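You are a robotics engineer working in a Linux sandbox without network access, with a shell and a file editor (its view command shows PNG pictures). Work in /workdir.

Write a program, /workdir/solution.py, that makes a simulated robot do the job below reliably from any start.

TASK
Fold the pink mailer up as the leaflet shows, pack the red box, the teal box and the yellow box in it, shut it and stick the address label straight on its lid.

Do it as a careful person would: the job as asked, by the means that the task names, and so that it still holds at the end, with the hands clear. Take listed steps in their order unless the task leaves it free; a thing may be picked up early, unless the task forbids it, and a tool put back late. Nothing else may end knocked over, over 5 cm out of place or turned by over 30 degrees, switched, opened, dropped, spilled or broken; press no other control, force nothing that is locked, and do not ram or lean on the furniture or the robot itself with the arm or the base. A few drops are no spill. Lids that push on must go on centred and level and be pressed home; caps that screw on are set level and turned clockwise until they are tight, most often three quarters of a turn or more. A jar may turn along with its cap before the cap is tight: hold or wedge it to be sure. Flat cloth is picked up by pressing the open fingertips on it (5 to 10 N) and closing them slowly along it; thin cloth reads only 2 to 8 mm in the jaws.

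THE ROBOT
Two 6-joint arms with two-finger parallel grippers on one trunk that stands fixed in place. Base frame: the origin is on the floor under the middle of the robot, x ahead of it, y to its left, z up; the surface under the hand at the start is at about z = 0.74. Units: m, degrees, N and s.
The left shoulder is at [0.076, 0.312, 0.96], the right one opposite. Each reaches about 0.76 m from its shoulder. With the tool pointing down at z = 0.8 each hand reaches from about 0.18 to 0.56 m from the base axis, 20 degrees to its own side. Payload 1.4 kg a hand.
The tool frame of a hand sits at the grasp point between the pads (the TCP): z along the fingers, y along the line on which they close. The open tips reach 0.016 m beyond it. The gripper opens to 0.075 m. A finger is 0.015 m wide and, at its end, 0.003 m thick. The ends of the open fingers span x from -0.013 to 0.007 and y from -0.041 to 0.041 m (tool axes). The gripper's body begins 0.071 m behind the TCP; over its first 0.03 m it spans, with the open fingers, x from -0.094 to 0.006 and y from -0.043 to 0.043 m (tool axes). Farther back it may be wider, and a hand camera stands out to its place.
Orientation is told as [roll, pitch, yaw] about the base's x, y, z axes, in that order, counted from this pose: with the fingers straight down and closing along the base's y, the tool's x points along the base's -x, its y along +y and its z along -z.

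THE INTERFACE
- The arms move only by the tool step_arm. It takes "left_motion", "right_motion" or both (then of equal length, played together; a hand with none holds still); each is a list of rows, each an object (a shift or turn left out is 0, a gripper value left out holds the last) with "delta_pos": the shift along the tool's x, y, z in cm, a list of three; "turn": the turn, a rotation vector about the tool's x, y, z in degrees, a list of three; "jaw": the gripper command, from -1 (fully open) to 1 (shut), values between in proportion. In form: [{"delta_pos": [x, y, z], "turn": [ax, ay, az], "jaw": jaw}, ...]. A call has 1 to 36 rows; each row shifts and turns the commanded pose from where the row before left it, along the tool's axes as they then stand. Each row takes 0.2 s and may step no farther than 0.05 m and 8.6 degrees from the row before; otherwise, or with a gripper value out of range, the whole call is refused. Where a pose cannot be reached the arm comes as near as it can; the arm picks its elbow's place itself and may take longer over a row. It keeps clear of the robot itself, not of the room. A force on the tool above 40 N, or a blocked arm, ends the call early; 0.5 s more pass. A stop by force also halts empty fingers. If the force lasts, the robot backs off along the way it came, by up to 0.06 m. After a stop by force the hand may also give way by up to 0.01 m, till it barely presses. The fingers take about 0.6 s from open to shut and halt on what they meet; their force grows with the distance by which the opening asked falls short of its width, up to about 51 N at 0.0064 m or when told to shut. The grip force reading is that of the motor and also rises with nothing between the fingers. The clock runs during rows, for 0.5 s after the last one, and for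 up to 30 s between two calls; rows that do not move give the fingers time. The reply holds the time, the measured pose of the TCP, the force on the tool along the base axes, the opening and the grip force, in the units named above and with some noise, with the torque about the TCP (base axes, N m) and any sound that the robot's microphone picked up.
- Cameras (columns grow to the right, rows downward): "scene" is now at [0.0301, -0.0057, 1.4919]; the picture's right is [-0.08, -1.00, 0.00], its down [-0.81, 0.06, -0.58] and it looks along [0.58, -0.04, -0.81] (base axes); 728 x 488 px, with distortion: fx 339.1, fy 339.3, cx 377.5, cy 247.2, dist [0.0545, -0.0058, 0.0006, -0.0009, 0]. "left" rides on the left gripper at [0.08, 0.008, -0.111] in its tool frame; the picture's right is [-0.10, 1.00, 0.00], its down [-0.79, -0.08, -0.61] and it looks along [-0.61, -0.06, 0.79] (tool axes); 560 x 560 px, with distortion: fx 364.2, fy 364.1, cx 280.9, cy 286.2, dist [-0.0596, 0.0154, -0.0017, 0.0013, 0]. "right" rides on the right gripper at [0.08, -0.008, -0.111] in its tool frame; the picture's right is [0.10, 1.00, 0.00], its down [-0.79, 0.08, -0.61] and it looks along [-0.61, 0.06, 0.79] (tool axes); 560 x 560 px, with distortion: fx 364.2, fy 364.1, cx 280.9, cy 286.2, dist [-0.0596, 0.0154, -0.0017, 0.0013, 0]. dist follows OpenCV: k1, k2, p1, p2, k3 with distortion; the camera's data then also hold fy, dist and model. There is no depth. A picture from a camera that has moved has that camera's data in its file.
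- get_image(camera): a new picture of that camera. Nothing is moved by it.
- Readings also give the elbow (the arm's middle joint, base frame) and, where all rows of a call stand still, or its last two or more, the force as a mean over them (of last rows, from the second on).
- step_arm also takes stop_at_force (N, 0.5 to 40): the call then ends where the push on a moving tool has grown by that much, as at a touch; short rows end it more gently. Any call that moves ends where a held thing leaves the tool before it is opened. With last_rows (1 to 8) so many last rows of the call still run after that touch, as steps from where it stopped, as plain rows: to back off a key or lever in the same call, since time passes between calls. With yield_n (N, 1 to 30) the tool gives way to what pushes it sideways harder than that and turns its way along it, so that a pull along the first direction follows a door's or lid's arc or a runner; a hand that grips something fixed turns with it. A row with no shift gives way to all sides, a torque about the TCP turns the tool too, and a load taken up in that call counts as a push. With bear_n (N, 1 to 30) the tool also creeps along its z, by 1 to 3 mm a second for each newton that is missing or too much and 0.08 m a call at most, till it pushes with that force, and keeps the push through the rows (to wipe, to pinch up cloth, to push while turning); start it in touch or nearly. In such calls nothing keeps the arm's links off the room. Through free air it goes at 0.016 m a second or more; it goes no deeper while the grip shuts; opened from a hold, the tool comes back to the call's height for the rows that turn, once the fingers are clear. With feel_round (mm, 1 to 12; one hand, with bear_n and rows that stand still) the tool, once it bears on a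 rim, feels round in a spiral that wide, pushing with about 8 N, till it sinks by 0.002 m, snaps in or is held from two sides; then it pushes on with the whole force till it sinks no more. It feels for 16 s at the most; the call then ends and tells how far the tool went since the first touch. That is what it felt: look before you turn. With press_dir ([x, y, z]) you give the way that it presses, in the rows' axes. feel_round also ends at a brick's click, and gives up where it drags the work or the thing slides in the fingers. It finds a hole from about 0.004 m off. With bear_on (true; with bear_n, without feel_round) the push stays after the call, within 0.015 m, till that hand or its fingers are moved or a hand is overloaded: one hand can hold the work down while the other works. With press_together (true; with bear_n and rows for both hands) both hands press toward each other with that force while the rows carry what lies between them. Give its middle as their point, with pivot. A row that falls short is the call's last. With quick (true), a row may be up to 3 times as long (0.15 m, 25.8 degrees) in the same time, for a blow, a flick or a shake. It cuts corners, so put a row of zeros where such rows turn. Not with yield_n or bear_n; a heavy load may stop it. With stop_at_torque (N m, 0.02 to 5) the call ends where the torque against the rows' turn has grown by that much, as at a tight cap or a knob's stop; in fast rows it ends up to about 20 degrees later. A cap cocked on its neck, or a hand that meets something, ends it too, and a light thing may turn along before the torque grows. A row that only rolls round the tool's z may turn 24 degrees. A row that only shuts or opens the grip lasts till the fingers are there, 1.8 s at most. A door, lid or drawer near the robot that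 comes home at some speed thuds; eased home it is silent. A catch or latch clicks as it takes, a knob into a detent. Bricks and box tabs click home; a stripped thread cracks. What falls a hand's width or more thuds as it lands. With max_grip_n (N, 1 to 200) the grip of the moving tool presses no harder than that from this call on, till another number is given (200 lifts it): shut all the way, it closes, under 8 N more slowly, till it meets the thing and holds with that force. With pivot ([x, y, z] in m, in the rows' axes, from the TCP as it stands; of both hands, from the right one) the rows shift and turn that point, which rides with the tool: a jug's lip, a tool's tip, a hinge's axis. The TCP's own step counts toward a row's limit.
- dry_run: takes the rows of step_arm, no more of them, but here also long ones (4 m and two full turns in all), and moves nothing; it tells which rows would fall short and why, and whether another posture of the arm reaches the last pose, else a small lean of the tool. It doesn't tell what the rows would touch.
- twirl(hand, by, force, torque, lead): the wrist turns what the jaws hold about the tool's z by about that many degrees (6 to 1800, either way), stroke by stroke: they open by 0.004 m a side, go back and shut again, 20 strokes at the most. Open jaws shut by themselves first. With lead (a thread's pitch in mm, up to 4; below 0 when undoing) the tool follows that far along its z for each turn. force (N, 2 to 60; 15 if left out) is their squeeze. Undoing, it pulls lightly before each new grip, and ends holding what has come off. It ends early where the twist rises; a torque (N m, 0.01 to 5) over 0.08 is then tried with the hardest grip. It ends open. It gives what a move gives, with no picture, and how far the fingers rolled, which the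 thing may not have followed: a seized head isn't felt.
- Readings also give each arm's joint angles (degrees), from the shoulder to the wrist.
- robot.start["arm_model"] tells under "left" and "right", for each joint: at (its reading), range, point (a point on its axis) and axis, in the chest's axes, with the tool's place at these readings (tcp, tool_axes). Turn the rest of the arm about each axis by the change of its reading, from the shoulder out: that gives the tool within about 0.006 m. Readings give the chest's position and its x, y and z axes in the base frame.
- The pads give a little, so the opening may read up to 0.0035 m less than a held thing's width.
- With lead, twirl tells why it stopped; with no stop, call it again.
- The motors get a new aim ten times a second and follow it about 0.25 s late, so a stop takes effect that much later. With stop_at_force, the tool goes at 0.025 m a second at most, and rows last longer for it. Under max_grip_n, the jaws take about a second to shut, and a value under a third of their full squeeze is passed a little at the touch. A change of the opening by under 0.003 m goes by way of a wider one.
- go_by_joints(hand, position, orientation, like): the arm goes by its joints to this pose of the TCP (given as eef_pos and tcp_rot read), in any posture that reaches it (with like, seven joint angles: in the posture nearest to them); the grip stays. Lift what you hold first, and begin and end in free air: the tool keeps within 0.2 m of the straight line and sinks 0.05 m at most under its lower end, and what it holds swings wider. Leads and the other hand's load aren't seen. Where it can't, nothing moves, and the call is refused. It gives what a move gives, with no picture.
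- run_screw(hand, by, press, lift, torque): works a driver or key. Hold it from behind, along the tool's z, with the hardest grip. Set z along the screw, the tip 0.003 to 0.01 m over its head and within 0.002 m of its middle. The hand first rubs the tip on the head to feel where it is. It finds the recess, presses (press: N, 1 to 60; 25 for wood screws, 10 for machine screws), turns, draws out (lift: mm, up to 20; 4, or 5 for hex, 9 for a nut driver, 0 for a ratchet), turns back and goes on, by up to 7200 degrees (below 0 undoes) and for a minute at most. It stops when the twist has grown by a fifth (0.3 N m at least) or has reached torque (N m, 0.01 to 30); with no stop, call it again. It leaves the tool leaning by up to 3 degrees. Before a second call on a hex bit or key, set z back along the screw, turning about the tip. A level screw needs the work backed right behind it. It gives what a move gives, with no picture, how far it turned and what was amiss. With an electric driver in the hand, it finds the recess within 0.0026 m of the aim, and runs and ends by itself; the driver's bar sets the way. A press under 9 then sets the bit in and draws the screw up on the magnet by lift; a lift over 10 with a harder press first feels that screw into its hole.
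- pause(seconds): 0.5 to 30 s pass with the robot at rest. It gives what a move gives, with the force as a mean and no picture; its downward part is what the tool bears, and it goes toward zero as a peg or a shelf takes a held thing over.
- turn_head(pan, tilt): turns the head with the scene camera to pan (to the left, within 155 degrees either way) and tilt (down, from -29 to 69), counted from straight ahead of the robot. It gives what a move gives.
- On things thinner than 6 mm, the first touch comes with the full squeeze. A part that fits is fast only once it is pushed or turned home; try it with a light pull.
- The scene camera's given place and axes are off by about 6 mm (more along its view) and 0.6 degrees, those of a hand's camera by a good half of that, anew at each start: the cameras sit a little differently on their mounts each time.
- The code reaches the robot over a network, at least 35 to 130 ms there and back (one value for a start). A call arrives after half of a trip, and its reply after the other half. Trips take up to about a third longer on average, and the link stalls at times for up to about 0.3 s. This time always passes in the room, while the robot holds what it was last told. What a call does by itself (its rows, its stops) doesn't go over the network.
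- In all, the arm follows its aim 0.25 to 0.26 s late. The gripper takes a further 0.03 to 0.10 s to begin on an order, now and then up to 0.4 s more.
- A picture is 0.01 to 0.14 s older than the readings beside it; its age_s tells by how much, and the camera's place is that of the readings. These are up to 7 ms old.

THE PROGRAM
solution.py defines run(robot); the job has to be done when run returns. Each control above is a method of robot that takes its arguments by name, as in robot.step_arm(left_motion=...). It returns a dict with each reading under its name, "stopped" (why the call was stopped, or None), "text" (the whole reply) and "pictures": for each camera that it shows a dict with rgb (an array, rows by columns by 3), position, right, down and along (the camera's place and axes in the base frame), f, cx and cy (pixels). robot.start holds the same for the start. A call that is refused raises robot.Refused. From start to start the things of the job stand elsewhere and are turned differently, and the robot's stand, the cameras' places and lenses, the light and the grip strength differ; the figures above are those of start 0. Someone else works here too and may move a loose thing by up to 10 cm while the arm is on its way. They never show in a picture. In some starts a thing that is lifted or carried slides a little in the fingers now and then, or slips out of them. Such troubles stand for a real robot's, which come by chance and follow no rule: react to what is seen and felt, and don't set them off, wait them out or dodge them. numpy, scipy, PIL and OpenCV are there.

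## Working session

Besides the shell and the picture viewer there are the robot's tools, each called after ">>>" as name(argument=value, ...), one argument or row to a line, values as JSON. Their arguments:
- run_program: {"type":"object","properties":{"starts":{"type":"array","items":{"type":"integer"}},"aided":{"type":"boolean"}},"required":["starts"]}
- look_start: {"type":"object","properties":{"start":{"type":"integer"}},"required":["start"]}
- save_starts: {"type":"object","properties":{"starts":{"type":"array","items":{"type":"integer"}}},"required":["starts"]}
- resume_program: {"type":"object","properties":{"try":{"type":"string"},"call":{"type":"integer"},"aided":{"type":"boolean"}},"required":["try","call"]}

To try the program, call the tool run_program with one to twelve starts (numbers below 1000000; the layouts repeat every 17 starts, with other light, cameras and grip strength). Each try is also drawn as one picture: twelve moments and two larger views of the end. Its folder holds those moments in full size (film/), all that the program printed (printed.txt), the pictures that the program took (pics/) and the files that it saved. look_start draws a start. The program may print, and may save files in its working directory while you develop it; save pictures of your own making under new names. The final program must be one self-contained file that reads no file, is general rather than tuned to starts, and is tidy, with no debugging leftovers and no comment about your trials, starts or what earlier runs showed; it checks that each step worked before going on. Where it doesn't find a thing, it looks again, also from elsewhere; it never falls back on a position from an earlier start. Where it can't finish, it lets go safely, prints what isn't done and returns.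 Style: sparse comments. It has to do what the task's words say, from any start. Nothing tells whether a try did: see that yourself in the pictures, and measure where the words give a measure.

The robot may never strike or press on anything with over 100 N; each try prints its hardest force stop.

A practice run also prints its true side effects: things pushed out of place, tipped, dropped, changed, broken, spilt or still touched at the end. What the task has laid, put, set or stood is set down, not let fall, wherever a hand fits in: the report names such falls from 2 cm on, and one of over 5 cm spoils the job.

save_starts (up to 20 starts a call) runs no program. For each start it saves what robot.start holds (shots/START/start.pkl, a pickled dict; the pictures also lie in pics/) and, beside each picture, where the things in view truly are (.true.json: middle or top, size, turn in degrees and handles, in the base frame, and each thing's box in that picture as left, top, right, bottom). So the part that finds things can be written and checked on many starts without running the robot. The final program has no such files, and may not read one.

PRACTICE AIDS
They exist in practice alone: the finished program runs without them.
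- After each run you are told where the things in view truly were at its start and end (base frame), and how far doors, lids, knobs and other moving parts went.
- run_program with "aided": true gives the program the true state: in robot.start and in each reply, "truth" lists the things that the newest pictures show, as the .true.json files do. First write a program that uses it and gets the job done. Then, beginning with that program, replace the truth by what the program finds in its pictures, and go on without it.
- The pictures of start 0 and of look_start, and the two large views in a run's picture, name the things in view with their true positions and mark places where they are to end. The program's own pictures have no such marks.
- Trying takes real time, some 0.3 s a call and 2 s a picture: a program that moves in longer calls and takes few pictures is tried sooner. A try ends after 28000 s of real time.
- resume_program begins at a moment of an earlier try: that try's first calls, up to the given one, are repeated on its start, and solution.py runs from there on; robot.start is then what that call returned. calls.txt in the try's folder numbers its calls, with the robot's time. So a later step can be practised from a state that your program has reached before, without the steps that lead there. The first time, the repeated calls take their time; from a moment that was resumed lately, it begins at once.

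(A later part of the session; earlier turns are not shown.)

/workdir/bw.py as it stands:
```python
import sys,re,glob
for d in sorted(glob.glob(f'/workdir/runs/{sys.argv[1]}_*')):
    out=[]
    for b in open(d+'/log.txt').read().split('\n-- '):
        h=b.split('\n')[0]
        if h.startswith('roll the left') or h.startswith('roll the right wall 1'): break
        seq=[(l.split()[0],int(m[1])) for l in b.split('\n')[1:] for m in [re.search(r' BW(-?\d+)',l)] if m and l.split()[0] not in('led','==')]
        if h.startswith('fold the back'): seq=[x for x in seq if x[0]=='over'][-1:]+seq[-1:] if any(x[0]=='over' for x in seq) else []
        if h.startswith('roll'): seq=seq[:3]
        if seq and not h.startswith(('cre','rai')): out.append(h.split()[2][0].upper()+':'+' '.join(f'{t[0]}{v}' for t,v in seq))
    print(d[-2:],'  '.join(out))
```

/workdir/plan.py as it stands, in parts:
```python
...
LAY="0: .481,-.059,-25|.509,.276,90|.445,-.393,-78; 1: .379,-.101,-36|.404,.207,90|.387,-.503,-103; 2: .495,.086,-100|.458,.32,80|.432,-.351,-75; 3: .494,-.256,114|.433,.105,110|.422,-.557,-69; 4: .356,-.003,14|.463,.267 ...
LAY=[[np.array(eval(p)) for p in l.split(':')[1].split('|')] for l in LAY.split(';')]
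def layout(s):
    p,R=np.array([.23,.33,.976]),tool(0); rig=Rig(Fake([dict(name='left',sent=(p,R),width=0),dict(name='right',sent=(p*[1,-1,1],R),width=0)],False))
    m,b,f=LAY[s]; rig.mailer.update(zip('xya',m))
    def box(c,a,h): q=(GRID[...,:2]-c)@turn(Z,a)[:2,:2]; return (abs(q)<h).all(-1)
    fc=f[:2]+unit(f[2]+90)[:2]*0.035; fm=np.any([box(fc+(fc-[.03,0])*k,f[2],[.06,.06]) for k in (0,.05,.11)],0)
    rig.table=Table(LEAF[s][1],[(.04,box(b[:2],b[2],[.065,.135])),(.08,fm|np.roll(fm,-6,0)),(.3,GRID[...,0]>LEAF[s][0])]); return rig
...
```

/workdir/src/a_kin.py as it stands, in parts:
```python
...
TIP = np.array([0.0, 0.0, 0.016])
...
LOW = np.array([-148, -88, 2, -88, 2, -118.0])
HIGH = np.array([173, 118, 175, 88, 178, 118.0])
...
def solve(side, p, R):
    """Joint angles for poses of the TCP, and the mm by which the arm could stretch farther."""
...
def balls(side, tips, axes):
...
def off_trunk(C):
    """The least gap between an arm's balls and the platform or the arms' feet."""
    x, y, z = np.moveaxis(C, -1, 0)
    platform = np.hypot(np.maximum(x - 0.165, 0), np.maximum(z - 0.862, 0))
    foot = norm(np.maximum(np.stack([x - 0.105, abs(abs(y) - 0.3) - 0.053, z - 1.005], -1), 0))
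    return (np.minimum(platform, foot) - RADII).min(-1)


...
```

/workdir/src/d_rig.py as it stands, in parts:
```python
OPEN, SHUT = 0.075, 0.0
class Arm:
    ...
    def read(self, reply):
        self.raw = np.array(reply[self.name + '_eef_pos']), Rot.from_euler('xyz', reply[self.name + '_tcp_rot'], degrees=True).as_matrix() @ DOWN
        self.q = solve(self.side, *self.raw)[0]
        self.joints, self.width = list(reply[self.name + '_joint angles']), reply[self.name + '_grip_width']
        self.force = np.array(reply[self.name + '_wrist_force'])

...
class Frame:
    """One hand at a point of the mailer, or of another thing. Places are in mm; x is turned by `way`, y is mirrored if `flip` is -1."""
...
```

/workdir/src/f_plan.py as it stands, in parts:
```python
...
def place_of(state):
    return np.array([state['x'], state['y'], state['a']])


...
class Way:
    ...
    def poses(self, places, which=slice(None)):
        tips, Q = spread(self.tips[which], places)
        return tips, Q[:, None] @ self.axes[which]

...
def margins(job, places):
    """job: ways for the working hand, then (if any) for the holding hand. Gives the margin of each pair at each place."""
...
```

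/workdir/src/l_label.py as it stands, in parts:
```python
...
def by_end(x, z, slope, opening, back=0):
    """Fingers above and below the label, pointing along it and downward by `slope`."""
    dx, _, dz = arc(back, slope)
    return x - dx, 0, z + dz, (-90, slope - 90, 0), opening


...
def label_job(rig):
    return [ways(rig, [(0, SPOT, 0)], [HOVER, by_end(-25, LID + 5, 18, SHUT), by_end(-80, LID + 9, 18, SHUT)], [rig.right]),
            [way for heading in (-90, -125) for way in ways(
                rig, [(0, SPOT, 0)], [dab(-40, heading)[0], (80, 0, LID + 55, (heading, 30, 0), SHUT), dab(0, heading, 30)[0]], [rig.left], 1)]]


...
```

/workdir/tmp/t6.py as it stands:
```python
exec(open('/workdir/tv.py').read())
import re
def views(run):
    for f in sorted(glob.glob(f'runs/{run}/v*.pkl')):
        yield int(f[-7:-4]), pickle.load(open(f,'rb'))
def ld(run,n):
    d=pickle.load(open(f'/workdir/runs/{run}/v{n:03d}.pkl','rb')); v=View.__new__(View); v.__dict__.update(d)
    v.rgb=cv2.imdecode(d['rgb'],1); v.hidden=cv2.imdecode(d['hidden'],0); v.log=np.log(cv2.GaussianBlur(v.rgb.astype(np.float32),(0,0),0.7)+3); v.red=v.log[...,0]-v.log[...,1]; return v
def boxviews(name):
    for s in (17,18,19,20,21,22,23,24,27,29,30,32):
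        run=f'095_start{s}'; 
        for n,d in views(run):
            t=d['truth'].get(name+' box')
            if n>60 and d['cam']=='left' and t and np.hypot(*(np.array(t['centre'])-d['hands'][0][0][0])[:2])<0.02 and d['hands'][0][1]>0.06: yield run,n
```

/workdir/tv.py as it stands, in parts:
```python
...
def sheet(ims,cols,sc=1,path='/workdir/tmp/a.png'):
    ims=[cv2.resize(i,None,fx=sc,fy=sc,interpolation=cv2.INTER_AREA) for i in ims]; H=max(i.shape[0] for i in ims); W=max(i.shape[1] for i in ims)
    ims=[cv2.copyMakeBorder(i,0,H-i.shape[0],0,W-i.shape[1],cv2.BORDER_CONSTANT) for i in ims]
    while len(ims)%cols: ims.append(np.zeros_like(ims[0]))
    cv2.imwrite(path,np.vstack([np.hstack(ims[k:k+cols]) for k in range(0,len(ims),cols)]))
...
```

```bash
cd /workdir && sed -n 8,72p runs/095_start27/log.txt | grep -v "^swing\|^led" | cut -c1-150; for s in 17 18 19 20 21 22 23 24 27 29 30 32; do grep -B1 '^== fold the back wall:' runs/095_start$s/log.txt | head -1 | sed 's/.* B\([0-9]*\) .*\(BW[0-9]*\).*/\1 \2/' | tr '\n' ';'; done
```

```text
cal right 10
   look 27 s [0 0.1 0] 283 0.97 | M449,56,38 
== calibrate the right arm: call 51 t 61.6 view 27 M449,56,38  
-- draw the mailer clear 
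   look 28 s [0.1 -0.1 0] 287 0.97 | M449,56,38 
   overlap 67
   free [505.5 267.1 740] [416 408 750] [382.7 95 740] 10
   miss right [-2.9 10.3 9.7] [-2.9 -2.7 -0.7]
drawn    r c [-83 43 0] d [1 3 1] w 0 F [3 2 5] | M432,36,38 
== draw the mailer clear (not yet): call 57 t 71.6 view 28 M432,36,38  
-- draw the mailer clear 1
   look 29 s [9.4 16.6 -0.4] 285 0.98 | M432,36,38 
   overlap 13
== draw the mailer clear: call 59 t 75.0 view 29 M432,36,38  
-- raise the front wall 
   ways 2 16 25.31
   ways 4 0 19.27
   peek 30 l [-1.2 0.5 0] e [0 0 0 0.1 -0.1 0] 63 0.89 | M432,36,38
squeeze  l c [-86 46 -1] d [-2 1 -1] w 68.2 F [0 2 29] | M432,36,38 
rolled   l c [-53 46 0] d [6 -1 -7] w 48.8 F [0 0 24] | M433,37,38 FW17
   peek 31 l [0.7 1.1 0.1] e [0 0 -1.2 0 0.1 0] F18 56 0.8 | M433,37,38
   pinch 0.7 6.7 -12.7 FW17
   look 32 s [0.8 0.6 0] F15 285 0.97 | M433,37,38 FW17
   ways 2 16 25.31
   miss right [2.7 7.4 4.4] [-1 -0.5 0.6]
   peek 33 l [-0.6 -3 0.1] e [0 0.1 1 0.2 -0.2 0] 114 1 | M433,37,38
press    l c [29 53 -1] d [-1 4 2] w 0 F [-1 1 15] | M434,37,38 FW17
   peek 34 r [-1.1 -2.3 0.5] e [0 0.1 2.3 0 -0.2 0] 93 0.88 | M434,37,38
back     r c [-108 -57 88] d [0 -2 3] w 0 F [3 0 -1] | M434,37,38 FW51
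   look 35 s [1.2 -0.1 0.3] LFE-1 RFE2 F51 282 0.97 | M435,37,38 FW51
== raise the front wall: call 88 t 121.3 view 35 M435,37,38 FW51 
-- fold the back wall 
goal [410 -69 74] -99 12.6 16
carry right -1 (-58, -45, 32, (90, 0, 0)) 25
   miss right [-0.9 9.8 6.3] [0.1 -0.2 0.7]
   peek 36 r [-2 -0.5 0.1] e [0.1 0 2.5 0 0 0] 108 0.93 | M435,37,38
   ** moved red box [4 7 -1]
   ** moved teal box [4 4 0]
clamp    r c [-60 46 30] d [8 1 10] w 1.4 F [0 1 1] | M443,42,39/2 BW2 FW85
   ** moved red box [-4 -6 0]
   ** moved teal box [-3 -4 0]
   ** moved red box [-49 -50 0]
   ** moved teal box [-37 -27 0]
   ** moved yellow box [-25 -4 0]
   ** moved red box [-73 -39 0]
   ** moved teal box [-52 -18 0]
   ** moved yellow box [-29 3 0]
   ** moved purple gift board [-88 -45 0]
   miss right [-8.1 -1.7 -2.5] [-0.3 1.1 -0.3]
   look 37 s [6 -1.1 -0.7] LFE-1 RFE2 F51 276 0.94 | M426,-77,73 
   ways 9 40 11.22
   ways 5 0 16.37
   peek 38 l [0.1 -0.7 -0.2] e [0 0 0.9 -0.1 0.3 0] 75 0.97 | M426,-77,73
squeeze  l c [250 34 -2] d [-1 0 -1] w 67.9 F [2 2 26] | M428,-74,73 
squeeze  l c [250 34 -2] d [-1 0 -1] w 67.7 F [2 1 28] | M428,-74,73 
   look 57 s [3 5.5 -0.5] LBE-12 LFE4 RBE-33 RFE-4 B90 F-1 F47 LID-12 226 0.77 | M420,67,-68 FW49 LID-14;   look 45 s [1 2.6 0.4] LBE-22 LFE4 RBE-36 RFE2 B88 F0 F46 LID-19 304 0.99 | M429,-92,-79 LID-20 RBE-36;   look 53 s [-0.6 -1.6 0.5] LBE-13 LFE2 RBE-29 RFE-3 B86 F0 F51 LID-16 287 0.99 | M460,81,-71 FW51 LID-18;   look 48 s [-4.7 32.7 0.3] LBE-10 LFE-0 RBE-7 RFE-6 B80 F-2 F45 LID-9 250 0.9 | M447,-77,-78 FW48 LID-15 RBE-13;   look 54 s [0.2 1.3 0] LBE-8 LFE2 RBE-32 RFE-2 B89 F-1 F49 LID-12 259 0.93 | M422,61,-71 FW50;   look 44 s [-2.2 1.3 1.3] LBE-14 LFE4 RBE-27 RFE4 B87 F-2 F48 LID-17 270 0.94 | M416,-48,-88 FW51 LID-18 RBE-30 TF-2;   look 48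 s [-0.1 2.5 1.2] LBE-13 LFE-0 RBE-22 RFE-0 B87 F-2 F44 LID-10 277 0.99 | M427,-55,-88 FW49 LID-12 RBE-23;   look 49 s [-11.8 21.5 5.6] LBE-10 LFE5 RBE-4 RFE2 B79 F-2 F44 LID-10 275 0.97 | M416,-101,-73 LID-17 RBE-12;   look 44 s [-7.6 -17.7 -0.4] LBE-12 LFE-1 RBE-10 RFE2 B87 F2 F51 LID-4 243 0.91 | M423,-89,73 FW50 LBE-9 LLW-2 LID-2;   look 51 s [-8.9 31.2 1.4] LBE-12 LFE5 RBE-9 RFE2 B82 F-2 F47 LID-11 259 0.92 | M402,-66,-78 FW50 LID-14 RBE-13;88 BW87;   look 51 s [-1.4 7.7 -2.9] LBE-14 LFE5 RBE-13 RFE-2 B82 F1 F52 LID-14 251 0.89 | M394,15,-67 FW55;
```

```bash
cd /workdir && python3 bw.py 095 | cut -c1-200; cat > tmp/t10.py <<'E'
exec(open('/workdir/tmp/t6.py').read())
ims=[]
for n in (28,29,35,37):
    v=ld('095_start27',n); ims.append(cv2.resize(v.rgb[90:330,130:450,::-1],None,fx=2,fy=2,interpolation=cv2.INTER_CUBIC))
sheet(ims,2)
E
python3 tmp/t10.py
```

```text
17 B:o81 b58  B:o164 b90  L:c83 c84 e80 e82 b82  R:c83 c83 e62 e63  R:c67 c65 u92
18 B:o167 b88  L:c83 e82 e83  R:c83 c83 e48 e60  R:c63 c62 u92
19 B:o88 o88  B:o162 b88  L:c82 c83 e83 e84  R:c82 c81 e57 e66  R:c69 c67 r86
20 B:o155 b84  L:c75 c75 c76 c74 e121 e83 b83  L:c80 c77 e62 e62 b62  R:c64 c66 e51 e59  R:c62 c64 c63
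21 B:o91 l59  B:o167 b91  L:c84 c83 e80 e84  R:c83 c83 c82 c82 e61 e63  R:c66 c64 r88
22 B:o164 b87  L:c83 c82 e58 e65  R:c74 c75 e60 e62  R:c65 c61 r85
23 B:o160 b87  L:c79 c80 e75 e75  L:c77 e76 e75 b75  R:c76 e63 e66  R:c67 c66 u92
24 B:o155 b83  L:c74 c74 e61 e61  R:c64 c66 e56 e61  R:c62 c60 r81
27 B:o153 b85  L:c77 c77 e67 e68  R:c69 c76 c76 c75 c75 e53 e60  R:c64 c66 c60
29 B:o155 b84  L:c74 c74 e63 e63  R:c65 e66 e64  R:c66 c65 u92
30 B:o160 l87  L:c80 c82 e71 e71  R:c73 c74 e53 e63  R:c64 c64 u92
32 B:o72 b64  B:o156 b85  L:c77 c76 e56 e62 b63  R:c65 e47 e63  R:c64 c62 r83
```

View /workdir/tmp/a.png

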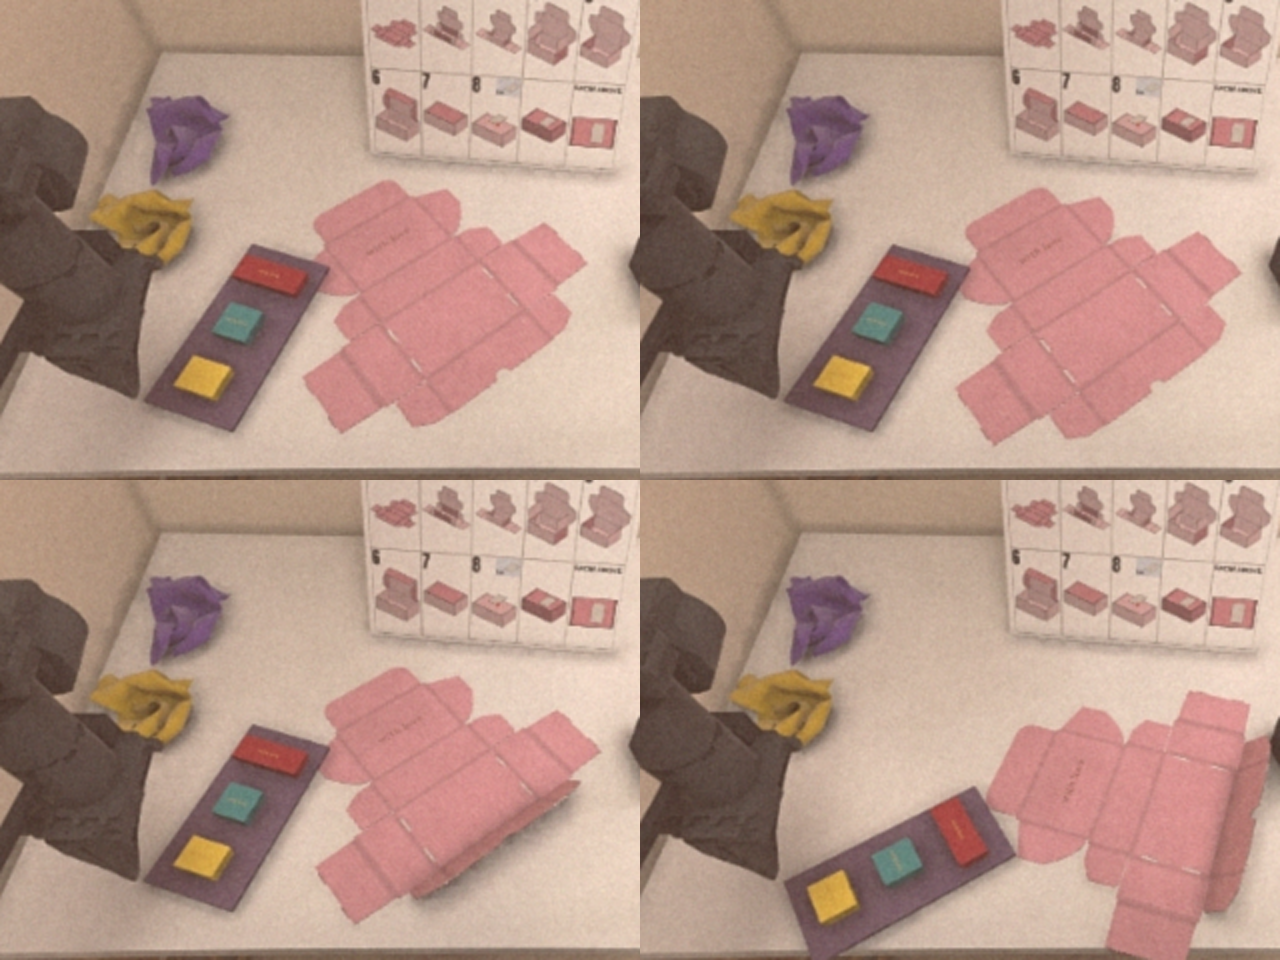

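```bash
cd /workdir && awk '/^-- shut the lid/{p=1} p' runs/095_start30/log.txt | grep -v '^led\|^crease\|^edge\|^down\|^ *back\|^ *front' | cut -c1-150 | head -40; for s in 18 21 22; do awk '/^-- shut the lid/{p=1} p' runs/095_start$s/log.txt | grep '^goal\|^==\|^drag\|^carry\|ways\|stuck\|  off' | cut -c1-120; done
```

```text
-- shut the lid 
goal [350 -80 70] -59.83 15.82 32
carry left -1 (-58, -45, 32, (90, 0, 0)) 25
   miss left [1.5 -9.9 8.9] [-0.6 0.3 1.4]
   peek 112 l [0.4 -1.7 0.4] e [0 0.1 0.7 -0.2 -0.2 0] 124 0.76 | M318,-67,-9
clamp    l c [-58 43 31] d [2 -1 1] w 1.3 F [0 -1 0] | M317,-66,-10/1 BW88 LIW84 LWT95
!! route left 8 1 [0 12] -5.7 -5.7 10.14 68.05 30.7
   miss left [-11.7 2.8 -12.9] [-0.9 -0.5 -0.7]
   look 113 s [-7 6 -1.3] LW93 RW92 B88 F1 LID-0 421 0.97 | M338,-71,69 
   ways 0 0 8.91
   ways 1 0 19.84
   miss left [-4.3 -11.4 9.1] [-2.5 0.5 -0.4]
   peek 114 l [-2.2 -4.2 -0.5] e [0.1 0.2 2.5 -0.2 -0.1 0] 159 0.92 | M338,-71,69
lower    l c [-34 1 69] d [-3 -3 6] w 0 F [2 4 1] | M341,-66,66 BW88 LWT95 LID84 TF6
off      l c [16 -1 157] d [0 0 0] w 0 F [0 -2 0] | M341,-66,66 BW88 LIW84 LWT95 LID45 TF6
   peek 115 r [-0.2 2.9 -2.3] e [0 -0.1 0.8 0 -0.1 0] 139 0.84 | M341,-66,66
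   peek 116 l [1.9 1.7 -2.5] e [-0.1 -0.1 2.6 0 0 0] 76 0.56 | M341,-66,66
fork     l c [19 0 58] d [5 1 4] w 74.9 F [1 0 0] | M334,-81,69 BW89 LIW84 LWT95 LID75 TF6
away     r c [-122 1 58] d [0 0 0] w 69.4 F [1 0 -1] | M346,-63,67 BW91 LIW84 LWT95 LID79 TF29
out      r c [-92 5 77] d [0 1 0] w 69.4 F [1 0 0] | M336,-77,67 BW89 LIW84 LWT95 LID72 TF102
home     l c [20 0 52] d [6 4 -1] w 74.9 F [2 2 5] | M336,-77,67 BW90 LIW84 LWT95 LID93 TF87
off      l c [35 0 127] d [6 6 2] w 74.9 F [0 0 -1] | M336,-77,67 BW90 LIW84 LWT95 LID93 TF87
   peek 119 r [-4 -10.1 -1.9] e [0.2 0.4 1.2 -0.6 0 0] LID90 F88 177 0.76 | M336,-77,67
   miss left [-11.6 2.8 1.6] [-0.4 -0.1 0.5]
   look 120 s [-2.4 -5.7 -2] 430 0.99 | M336,-77,67 
== shut the lid: call 521 t 826.0 view 120 M336,-77,67 BW90 LIW84 LWT95 TF87 t[29 -46 12]179/0? y[20 30 11]-176/0? r[-24 2 11]-179/0? a[-373 -211 75]-
-- stick the label on 
goal [350 -80 70] 3.1 15.82 45.8
drag [-36 -69 62.5] [-36 -69 62.5] 0
TROUBLE the hands cannot slide the mailer M336,-77,67 BW90 LIW84 LWT95 TF87
   look 121 s [0 0 0] 437 0.99 | M336,-77,67 
== stick the label on (not yet): call 522 t 826.0 view 121 M336,-77,67 BW90 LIW84 LWT95 TF87 t[29 -46 12]179/0? y[20 30 11]-176/0? r[-24 2 11]-179/0? 
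-- stick the label on 1
goal [350 -40 80] 3.11 15.14 28
drag [-36 -69 62.5] [-36 -69 62.5] 0
TROUBLE the hands cannot slide the mailer M336,-77,67 BW90 LIW84 LWT95 TF87
   look 122 s [0.1 -0.1 0.1] 439 0.99 | M336,-77,67 
== stick the label on (not yet): call 523 t 826.0 view 122 M336,-77,67 BW90 LIW84 LWT95 TF87 t[29 -46 12]179/0? y[20 30 11]-176/0? r[-24 2 11]-179/0? 
-- stick the label on 2
goal [350 -80 70] 3.34 15.82 45.91
goal [350 -60 70] -139.09 14.48 64.27
carry left 1 (-58, -45, 32, (-90, 0, 30)) 25
   ways 0 0 12.65
   ways 1 0 16.94
== shut the lid: call 557 t 842.2 view 120 M347,-63,69 BW89 LIW94 LLW95 LWT85 LID93 TF87 t[27 -41 12]89/0? y[23 26 11]90
   ways 0 0 11.09
   off [-3.2 0.8 -1.7]
   off [1 -0.9 0]
   stuck [-0.5 -1 0] 0.46 t[27 -40 12]89/0? y[24 27 11]90/0? r[-24 -2 11]3/0? a[0 -23 62]2/2
== stick the label on: call 617 t 913.4 view 129 M347,-63,69 BW91 LLW95 LWT85 TF89 t[27 -40 12]89/0? y[24 27 11]90/0? r[
goal [335 0 80] -29.4 22.24 31.03
carry left -1 (-58, -45, 32, (90, 0, 0)) 25
goal [335 20 80] -80.94 17.5 31.01
carry left 1 (-58, -45, 40, (-90, 0, 0)) 25
goal [320 40 80] -5.46 18.03 21.03
carry left 1 (-58, -45, 40, (-90, 0, 0)) 25
   ways 1 0 11.67
== shut the lid: call 570 t 906.1 view 128 M307,47,81 BW90 LID92 TF87 t[28 -44 12]-177/0? y[15 29 11]-176/0? r[-26 -2 11
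   ways 0 0 15.6
   off [0 4.9 -0.4]
   off [-3.1 -1.2 -0.2]
   stuck [-0.6 -6.7 0] -0.79 t[29 -44 12]-177/0? y[16 29 11]-176/0? r[-25 -2 11]-175/0? a[-1 -30 62]-1/2
== stick the label on: call 630 t 977.4 view 137 M307,47,81 BW91 LID91 TF88 t[29 -44 12]-177/0? y[16 29 11]-176/0? r[-25
goal [365 -40 70] -157.73 14.58 31.27
carry left -1 (-58, -45, 32, (90, 0, 0)) 25
   ways 0 0 15.55
   ways 1 0 11.67
== shut the lid: call 588 t 926.0 view 122 M362,-32,70 BW88 LID94 t[28 -42 12]-1/0? y[27 28 11]1/0? r[-24 5 11]0/0? a[-3
   ways 0 0 15.29
   off [-1.7 -0.1 -1.4]
   stuck [-3.8 -2.5 0] -0.11 t[30 -41 12]-1/0? y[29 29 11]1/0? r[-22 6 11]0/0? a[-2 -25 62]1/2
== stick the label on: call 646 t 1000.6 view 130 M362,-32,70 BW91 LID91 t[30 -41 12]-1/0? y[29 29 11]1/0? r[-22 6 11]0/
```

```bash
cd /workdir && for s in 17 19 20 23 24 27 29 32; do awk '/^-- test label/{p=1} p' runs/095_start$s/log.txt | grep -v '^   label' | sed "s/'name.*'centre'/c/; s/'size.*'yaw'/yaw/; s/| M.*//" | cut -c1-140 | tr '\n' ' '; echo; done;  awk '/^-- test label/{p=1} p' runs/095_start29/log.txt | cut -c1-250
```

```text
-- test label     slope 20    miss right [-2.8 3.9 6.6] [0.7 0.2 1.3]    ** moved address label [1 0 6]    ** moved address label [-3 -1 56] peeled   r c [110 -311 147] d [0 0 0] w 0.2 F [0 0 -1]  {c: [0.443, -0.394, 0.877], yaw: -78.0, 'tilt': 25, 'foot_top_z': [0.86, 0.893], 'fresh': True} 0.2 
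-- test label     miss right [-23.9 9.1 -6.2] [-1.6 0.1 -0.1]    slope 25    miss right [-16.1 1.3 21.5] [0 -0.6 1.4]    miss right [-9.3 11.4 14.8] [-0.2 -0.4 0.8]    miss right [2.6 -0.2 25.4] [0.5 0.2 -0.9] peeled   r c [-61 -365 170] d [0 0 0] w 0 F [1 0 -1]  {c: [0.432, -0.351, 0.815], yaw: -75.0, 'tilt': 0, 'foot_top_z': [0.815, 0.816], 'fresh': True} 0 
-- test label     ** moved red box [5 -2 0]    miss left [-5.1 -2.4 9.4] [-0.9 -0.7 -1.1]    miss right [2.4 -7.9 0.8] [-0.6 -0.5 1.2]    slope 25    ** moved address label [1 0 6]    ** moved address label [-4 -1 55] peeled   r c [-22 -336 150] d [0 0 0] w 0.3 F [0 0 1]  {c: [0.419, -0.558, 0.876], yaw: -69.0, 'tilt': 29, 'foot_top_z': [0.857, 0.895], 'fresh': True} 0.3 
-- test label     ** moved red box [-4 -2 0]    miss left [1.3 -6.7 16.1] [-0.2 0.1 0]    slope 30    ** moved address label [3 0 7]    ** moved address label [-3 -1 46] peeled   r c [-28 -380 144] d [0 0 0] w 0.3 F [-1 0 -1]  {c: [0.383, -0.498, 0.868], yaw: -77.0, 'tilt': 34, 'foot_top_z': [0.845, 0.89], 'fresh': True} 0.3 
-- test label     miss left [-5.5 -3.7 -4.5] [1 -0.7 -0.5]    slope 45    ** moved address label [5 -4 9]    ** moved address label [-7 3 40] peeled   r c [-203 -275 147] d [0 0 0] w 0.2 F [-1 -1 -2]  {c: [0.363, -0.508, 0.864], yaw: -122.0, 'tilt': 49, 'foot_top_z': [0.834, 0.894], 'fresh': True} 0.2 
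-- test label     ** moved red box [-4 3 0]    slope 25    ** moved address label [-3 1 6]    ** moved address label [-4 0 58] peeled   r c [283 -51 149] d [0 0 0] w 0.4 F [0 1 0]  {c: [0.455, -0.294, 0.879], yaw: -72.0, 'tilt': 30, 'foot_top_z': [0.859, 0.898], 'fresh': True} 0.4 
-- test label     slope 40 !! room right -2 None !! room right -2 None    ** moved address label [2 -1 -5] !! room right -1 None    ** moved address label [-2 1 5] peeled   r c [-105 -310 148] d [0 0 0] w 0 F [0 0 -2]  {c: [0.309, -0.462, 0.815], yaw: -119.0, 'tilt': 1, 'foot_top_z': [0.814, 0.816], 'fresh': True} 0 
-- test label     slope 25    ** moved address label [1 0 6]    ** moved address label [-6 3 53] peeled   r c [0 -398 147] d [0 0 0] w 0.4 F [-1 0 -1]  {c: [0.425, -0.515, 0.874], yaw: -83.0, 'tilt': 29, 'foot_top_z': [0.854, 0.893], 'fresh': True} 0.4 
-- test label 
   label [307.2 -460 -28.9] [6.4 8.4 8.2 8.8]
   label [307.9 -459.3 -28.9] [8.5 8.5 8.9 10]
   slope 40
!! room right -2 None
!! room right -2 None
   ** moved address label [2 -1 -5]
!! room right -1 None
   ** moved address label [-2 1 5]
peeled   r c [-105 -310 148] d [0 0 0] w 0 F [0 0 -2] | M395,-143,0 LID-16
{'name': 'address label', 'centre': [0.309, -0.462, 0.815], 'size': [0.05, 0.08, 0.0], 'yaw': -119.0, 'tilt': 1, 'foot_top_z': [0.814, 0.816], 'fresh': True} 0
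```

```bash
cd /workdir && cat > tmp/t11.py <<'E'
exec(open('/workdir/plan.py').read())
for s in (12,13,7,9,3):
    rig=layout(s); f=LAY[s][2]; lab=dict(x=f[0],y=f[1],a=f[2]+90)
    for flip in (1,-1):
        m=Frame(rig,rig.right,flip=flip,thing=lab); out=[]
        for slope in range(20,71,10):
            w=Way(m,[by_end(-26,FEEDER+2,slope,0.036,45),by_end(-26,FEEDER+2,slope,0.036),by_end(-26,FEEDER+70,slope,SHUT)])
            tips,axes=w.poses(place_of(lab)[None]); q,st=solve(-1,tips[0]-axes[0]@TIP,axes[0]); mm=np.minimum(q-LOW,HIGH-q); k=np.unravel_index(mm.argmin(),mm.shape)
            out.append(f"{slope}: j{k[1]}@{k[0]} {mm.min():.0f} tr{(off_trunk(balls(-1,tips[0],axes[0])).min()-.008)*700:.0f}")
        print(s,flip,' | '.join(out))
rig=layout(5); rig.mailer.update(CLOSED); S=margins(label_job(rig),PLACES[BENCH]); print(S.max(0).round(), (S>5).sum(0))
E
python3 tmp/t11.py
```

```text
12 1 20: j2@0 -174 tr-40 | 30: j2@0 -14 tr-40 | 40: j2@0 -3 tr-29 | 50: j2@1 7 tr-12 | 60: j2@1 17 tr-9 | 70: j2@1 27 tr-2
12 -1 20: j2@0 -178 tr-40 | 30: j3@1 -27 tr-40 | 40: j2@0 -7 tr-33 | 50: j2@1 4 tr-1 | 60: j2@1 14 tr30 | 70: j2@1 25 tr41
13 1 20: j3@0 -35 tr-26 | 30: j2@0 -2 tr-15 | 40: j2@0 7 tr3 | 50: j2@0 19 tr25 | 60: j5@1 31 tr36 | 70: j5@1 31 tr48
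13 -1 20: j3@0 -22 tr-5 | 30: j2@0 1 tr9 | 40: j2@0 10 tr25 | 50: j2@0 22 tr48 | 60: j2@0 34 tr63 | 70: j5@1 41 tr77
7 1 20: j3@0 -33 tr-27 | 30: j2@0 -2 tr-17 | 40: j2@0 7 tr1 | 50: j2@0 18 tr12 | 60: j2@0 30 tr24 | 70: j5@1 39 tr35
7 -1 20: j3@0 -43 tr-20 | 30: j2@0 -4 tr-10 | 40: j2@0 5 tr6 | 50: j2@0 17 tr36 | 60: j2@0 29 tr54 | 70: j5@1 34 tr68
9 1 20: j3@0 -43 tr-28 | 30: j2@0 -4 tr-18 | 40: j2@0 5 tr-1 | 50: j2@0 17 tr30 | 60: j2@0 30 tr41 | 70: j5@1 30 tr54
9 -1 20: j3@0 -24 tr-3 | 30: j2@0 0 tr7 | 40: j2@0 9 tr23 | 50: j2@0 20 tr51 | 60: j2@0 32 tr68 | 70: j5@1 42 tr83
3 1 20: j4@0 18 tr12 | 30: j4@0 28 tr31 | 40: j4@0 38 tr52 | 50: j3@2 41 tr74 | 60: j3@2 35 tr90 | 70: j3@2 28 tr106
3 -1 20: j5@0 -59 tr-3 | 30: j5@0 -54 tr24 | 40: j5@0 -50 tr45 | 50: j5@0 -46 tr52 | 60: j5@0 -41 tr62 | 70: j5@0 -37 tr76
[[25. 11. 14. 17.]
 [10.  1. 10.  1.]] [[483  20 464 244]
 [ 33   0  35   0]]
```

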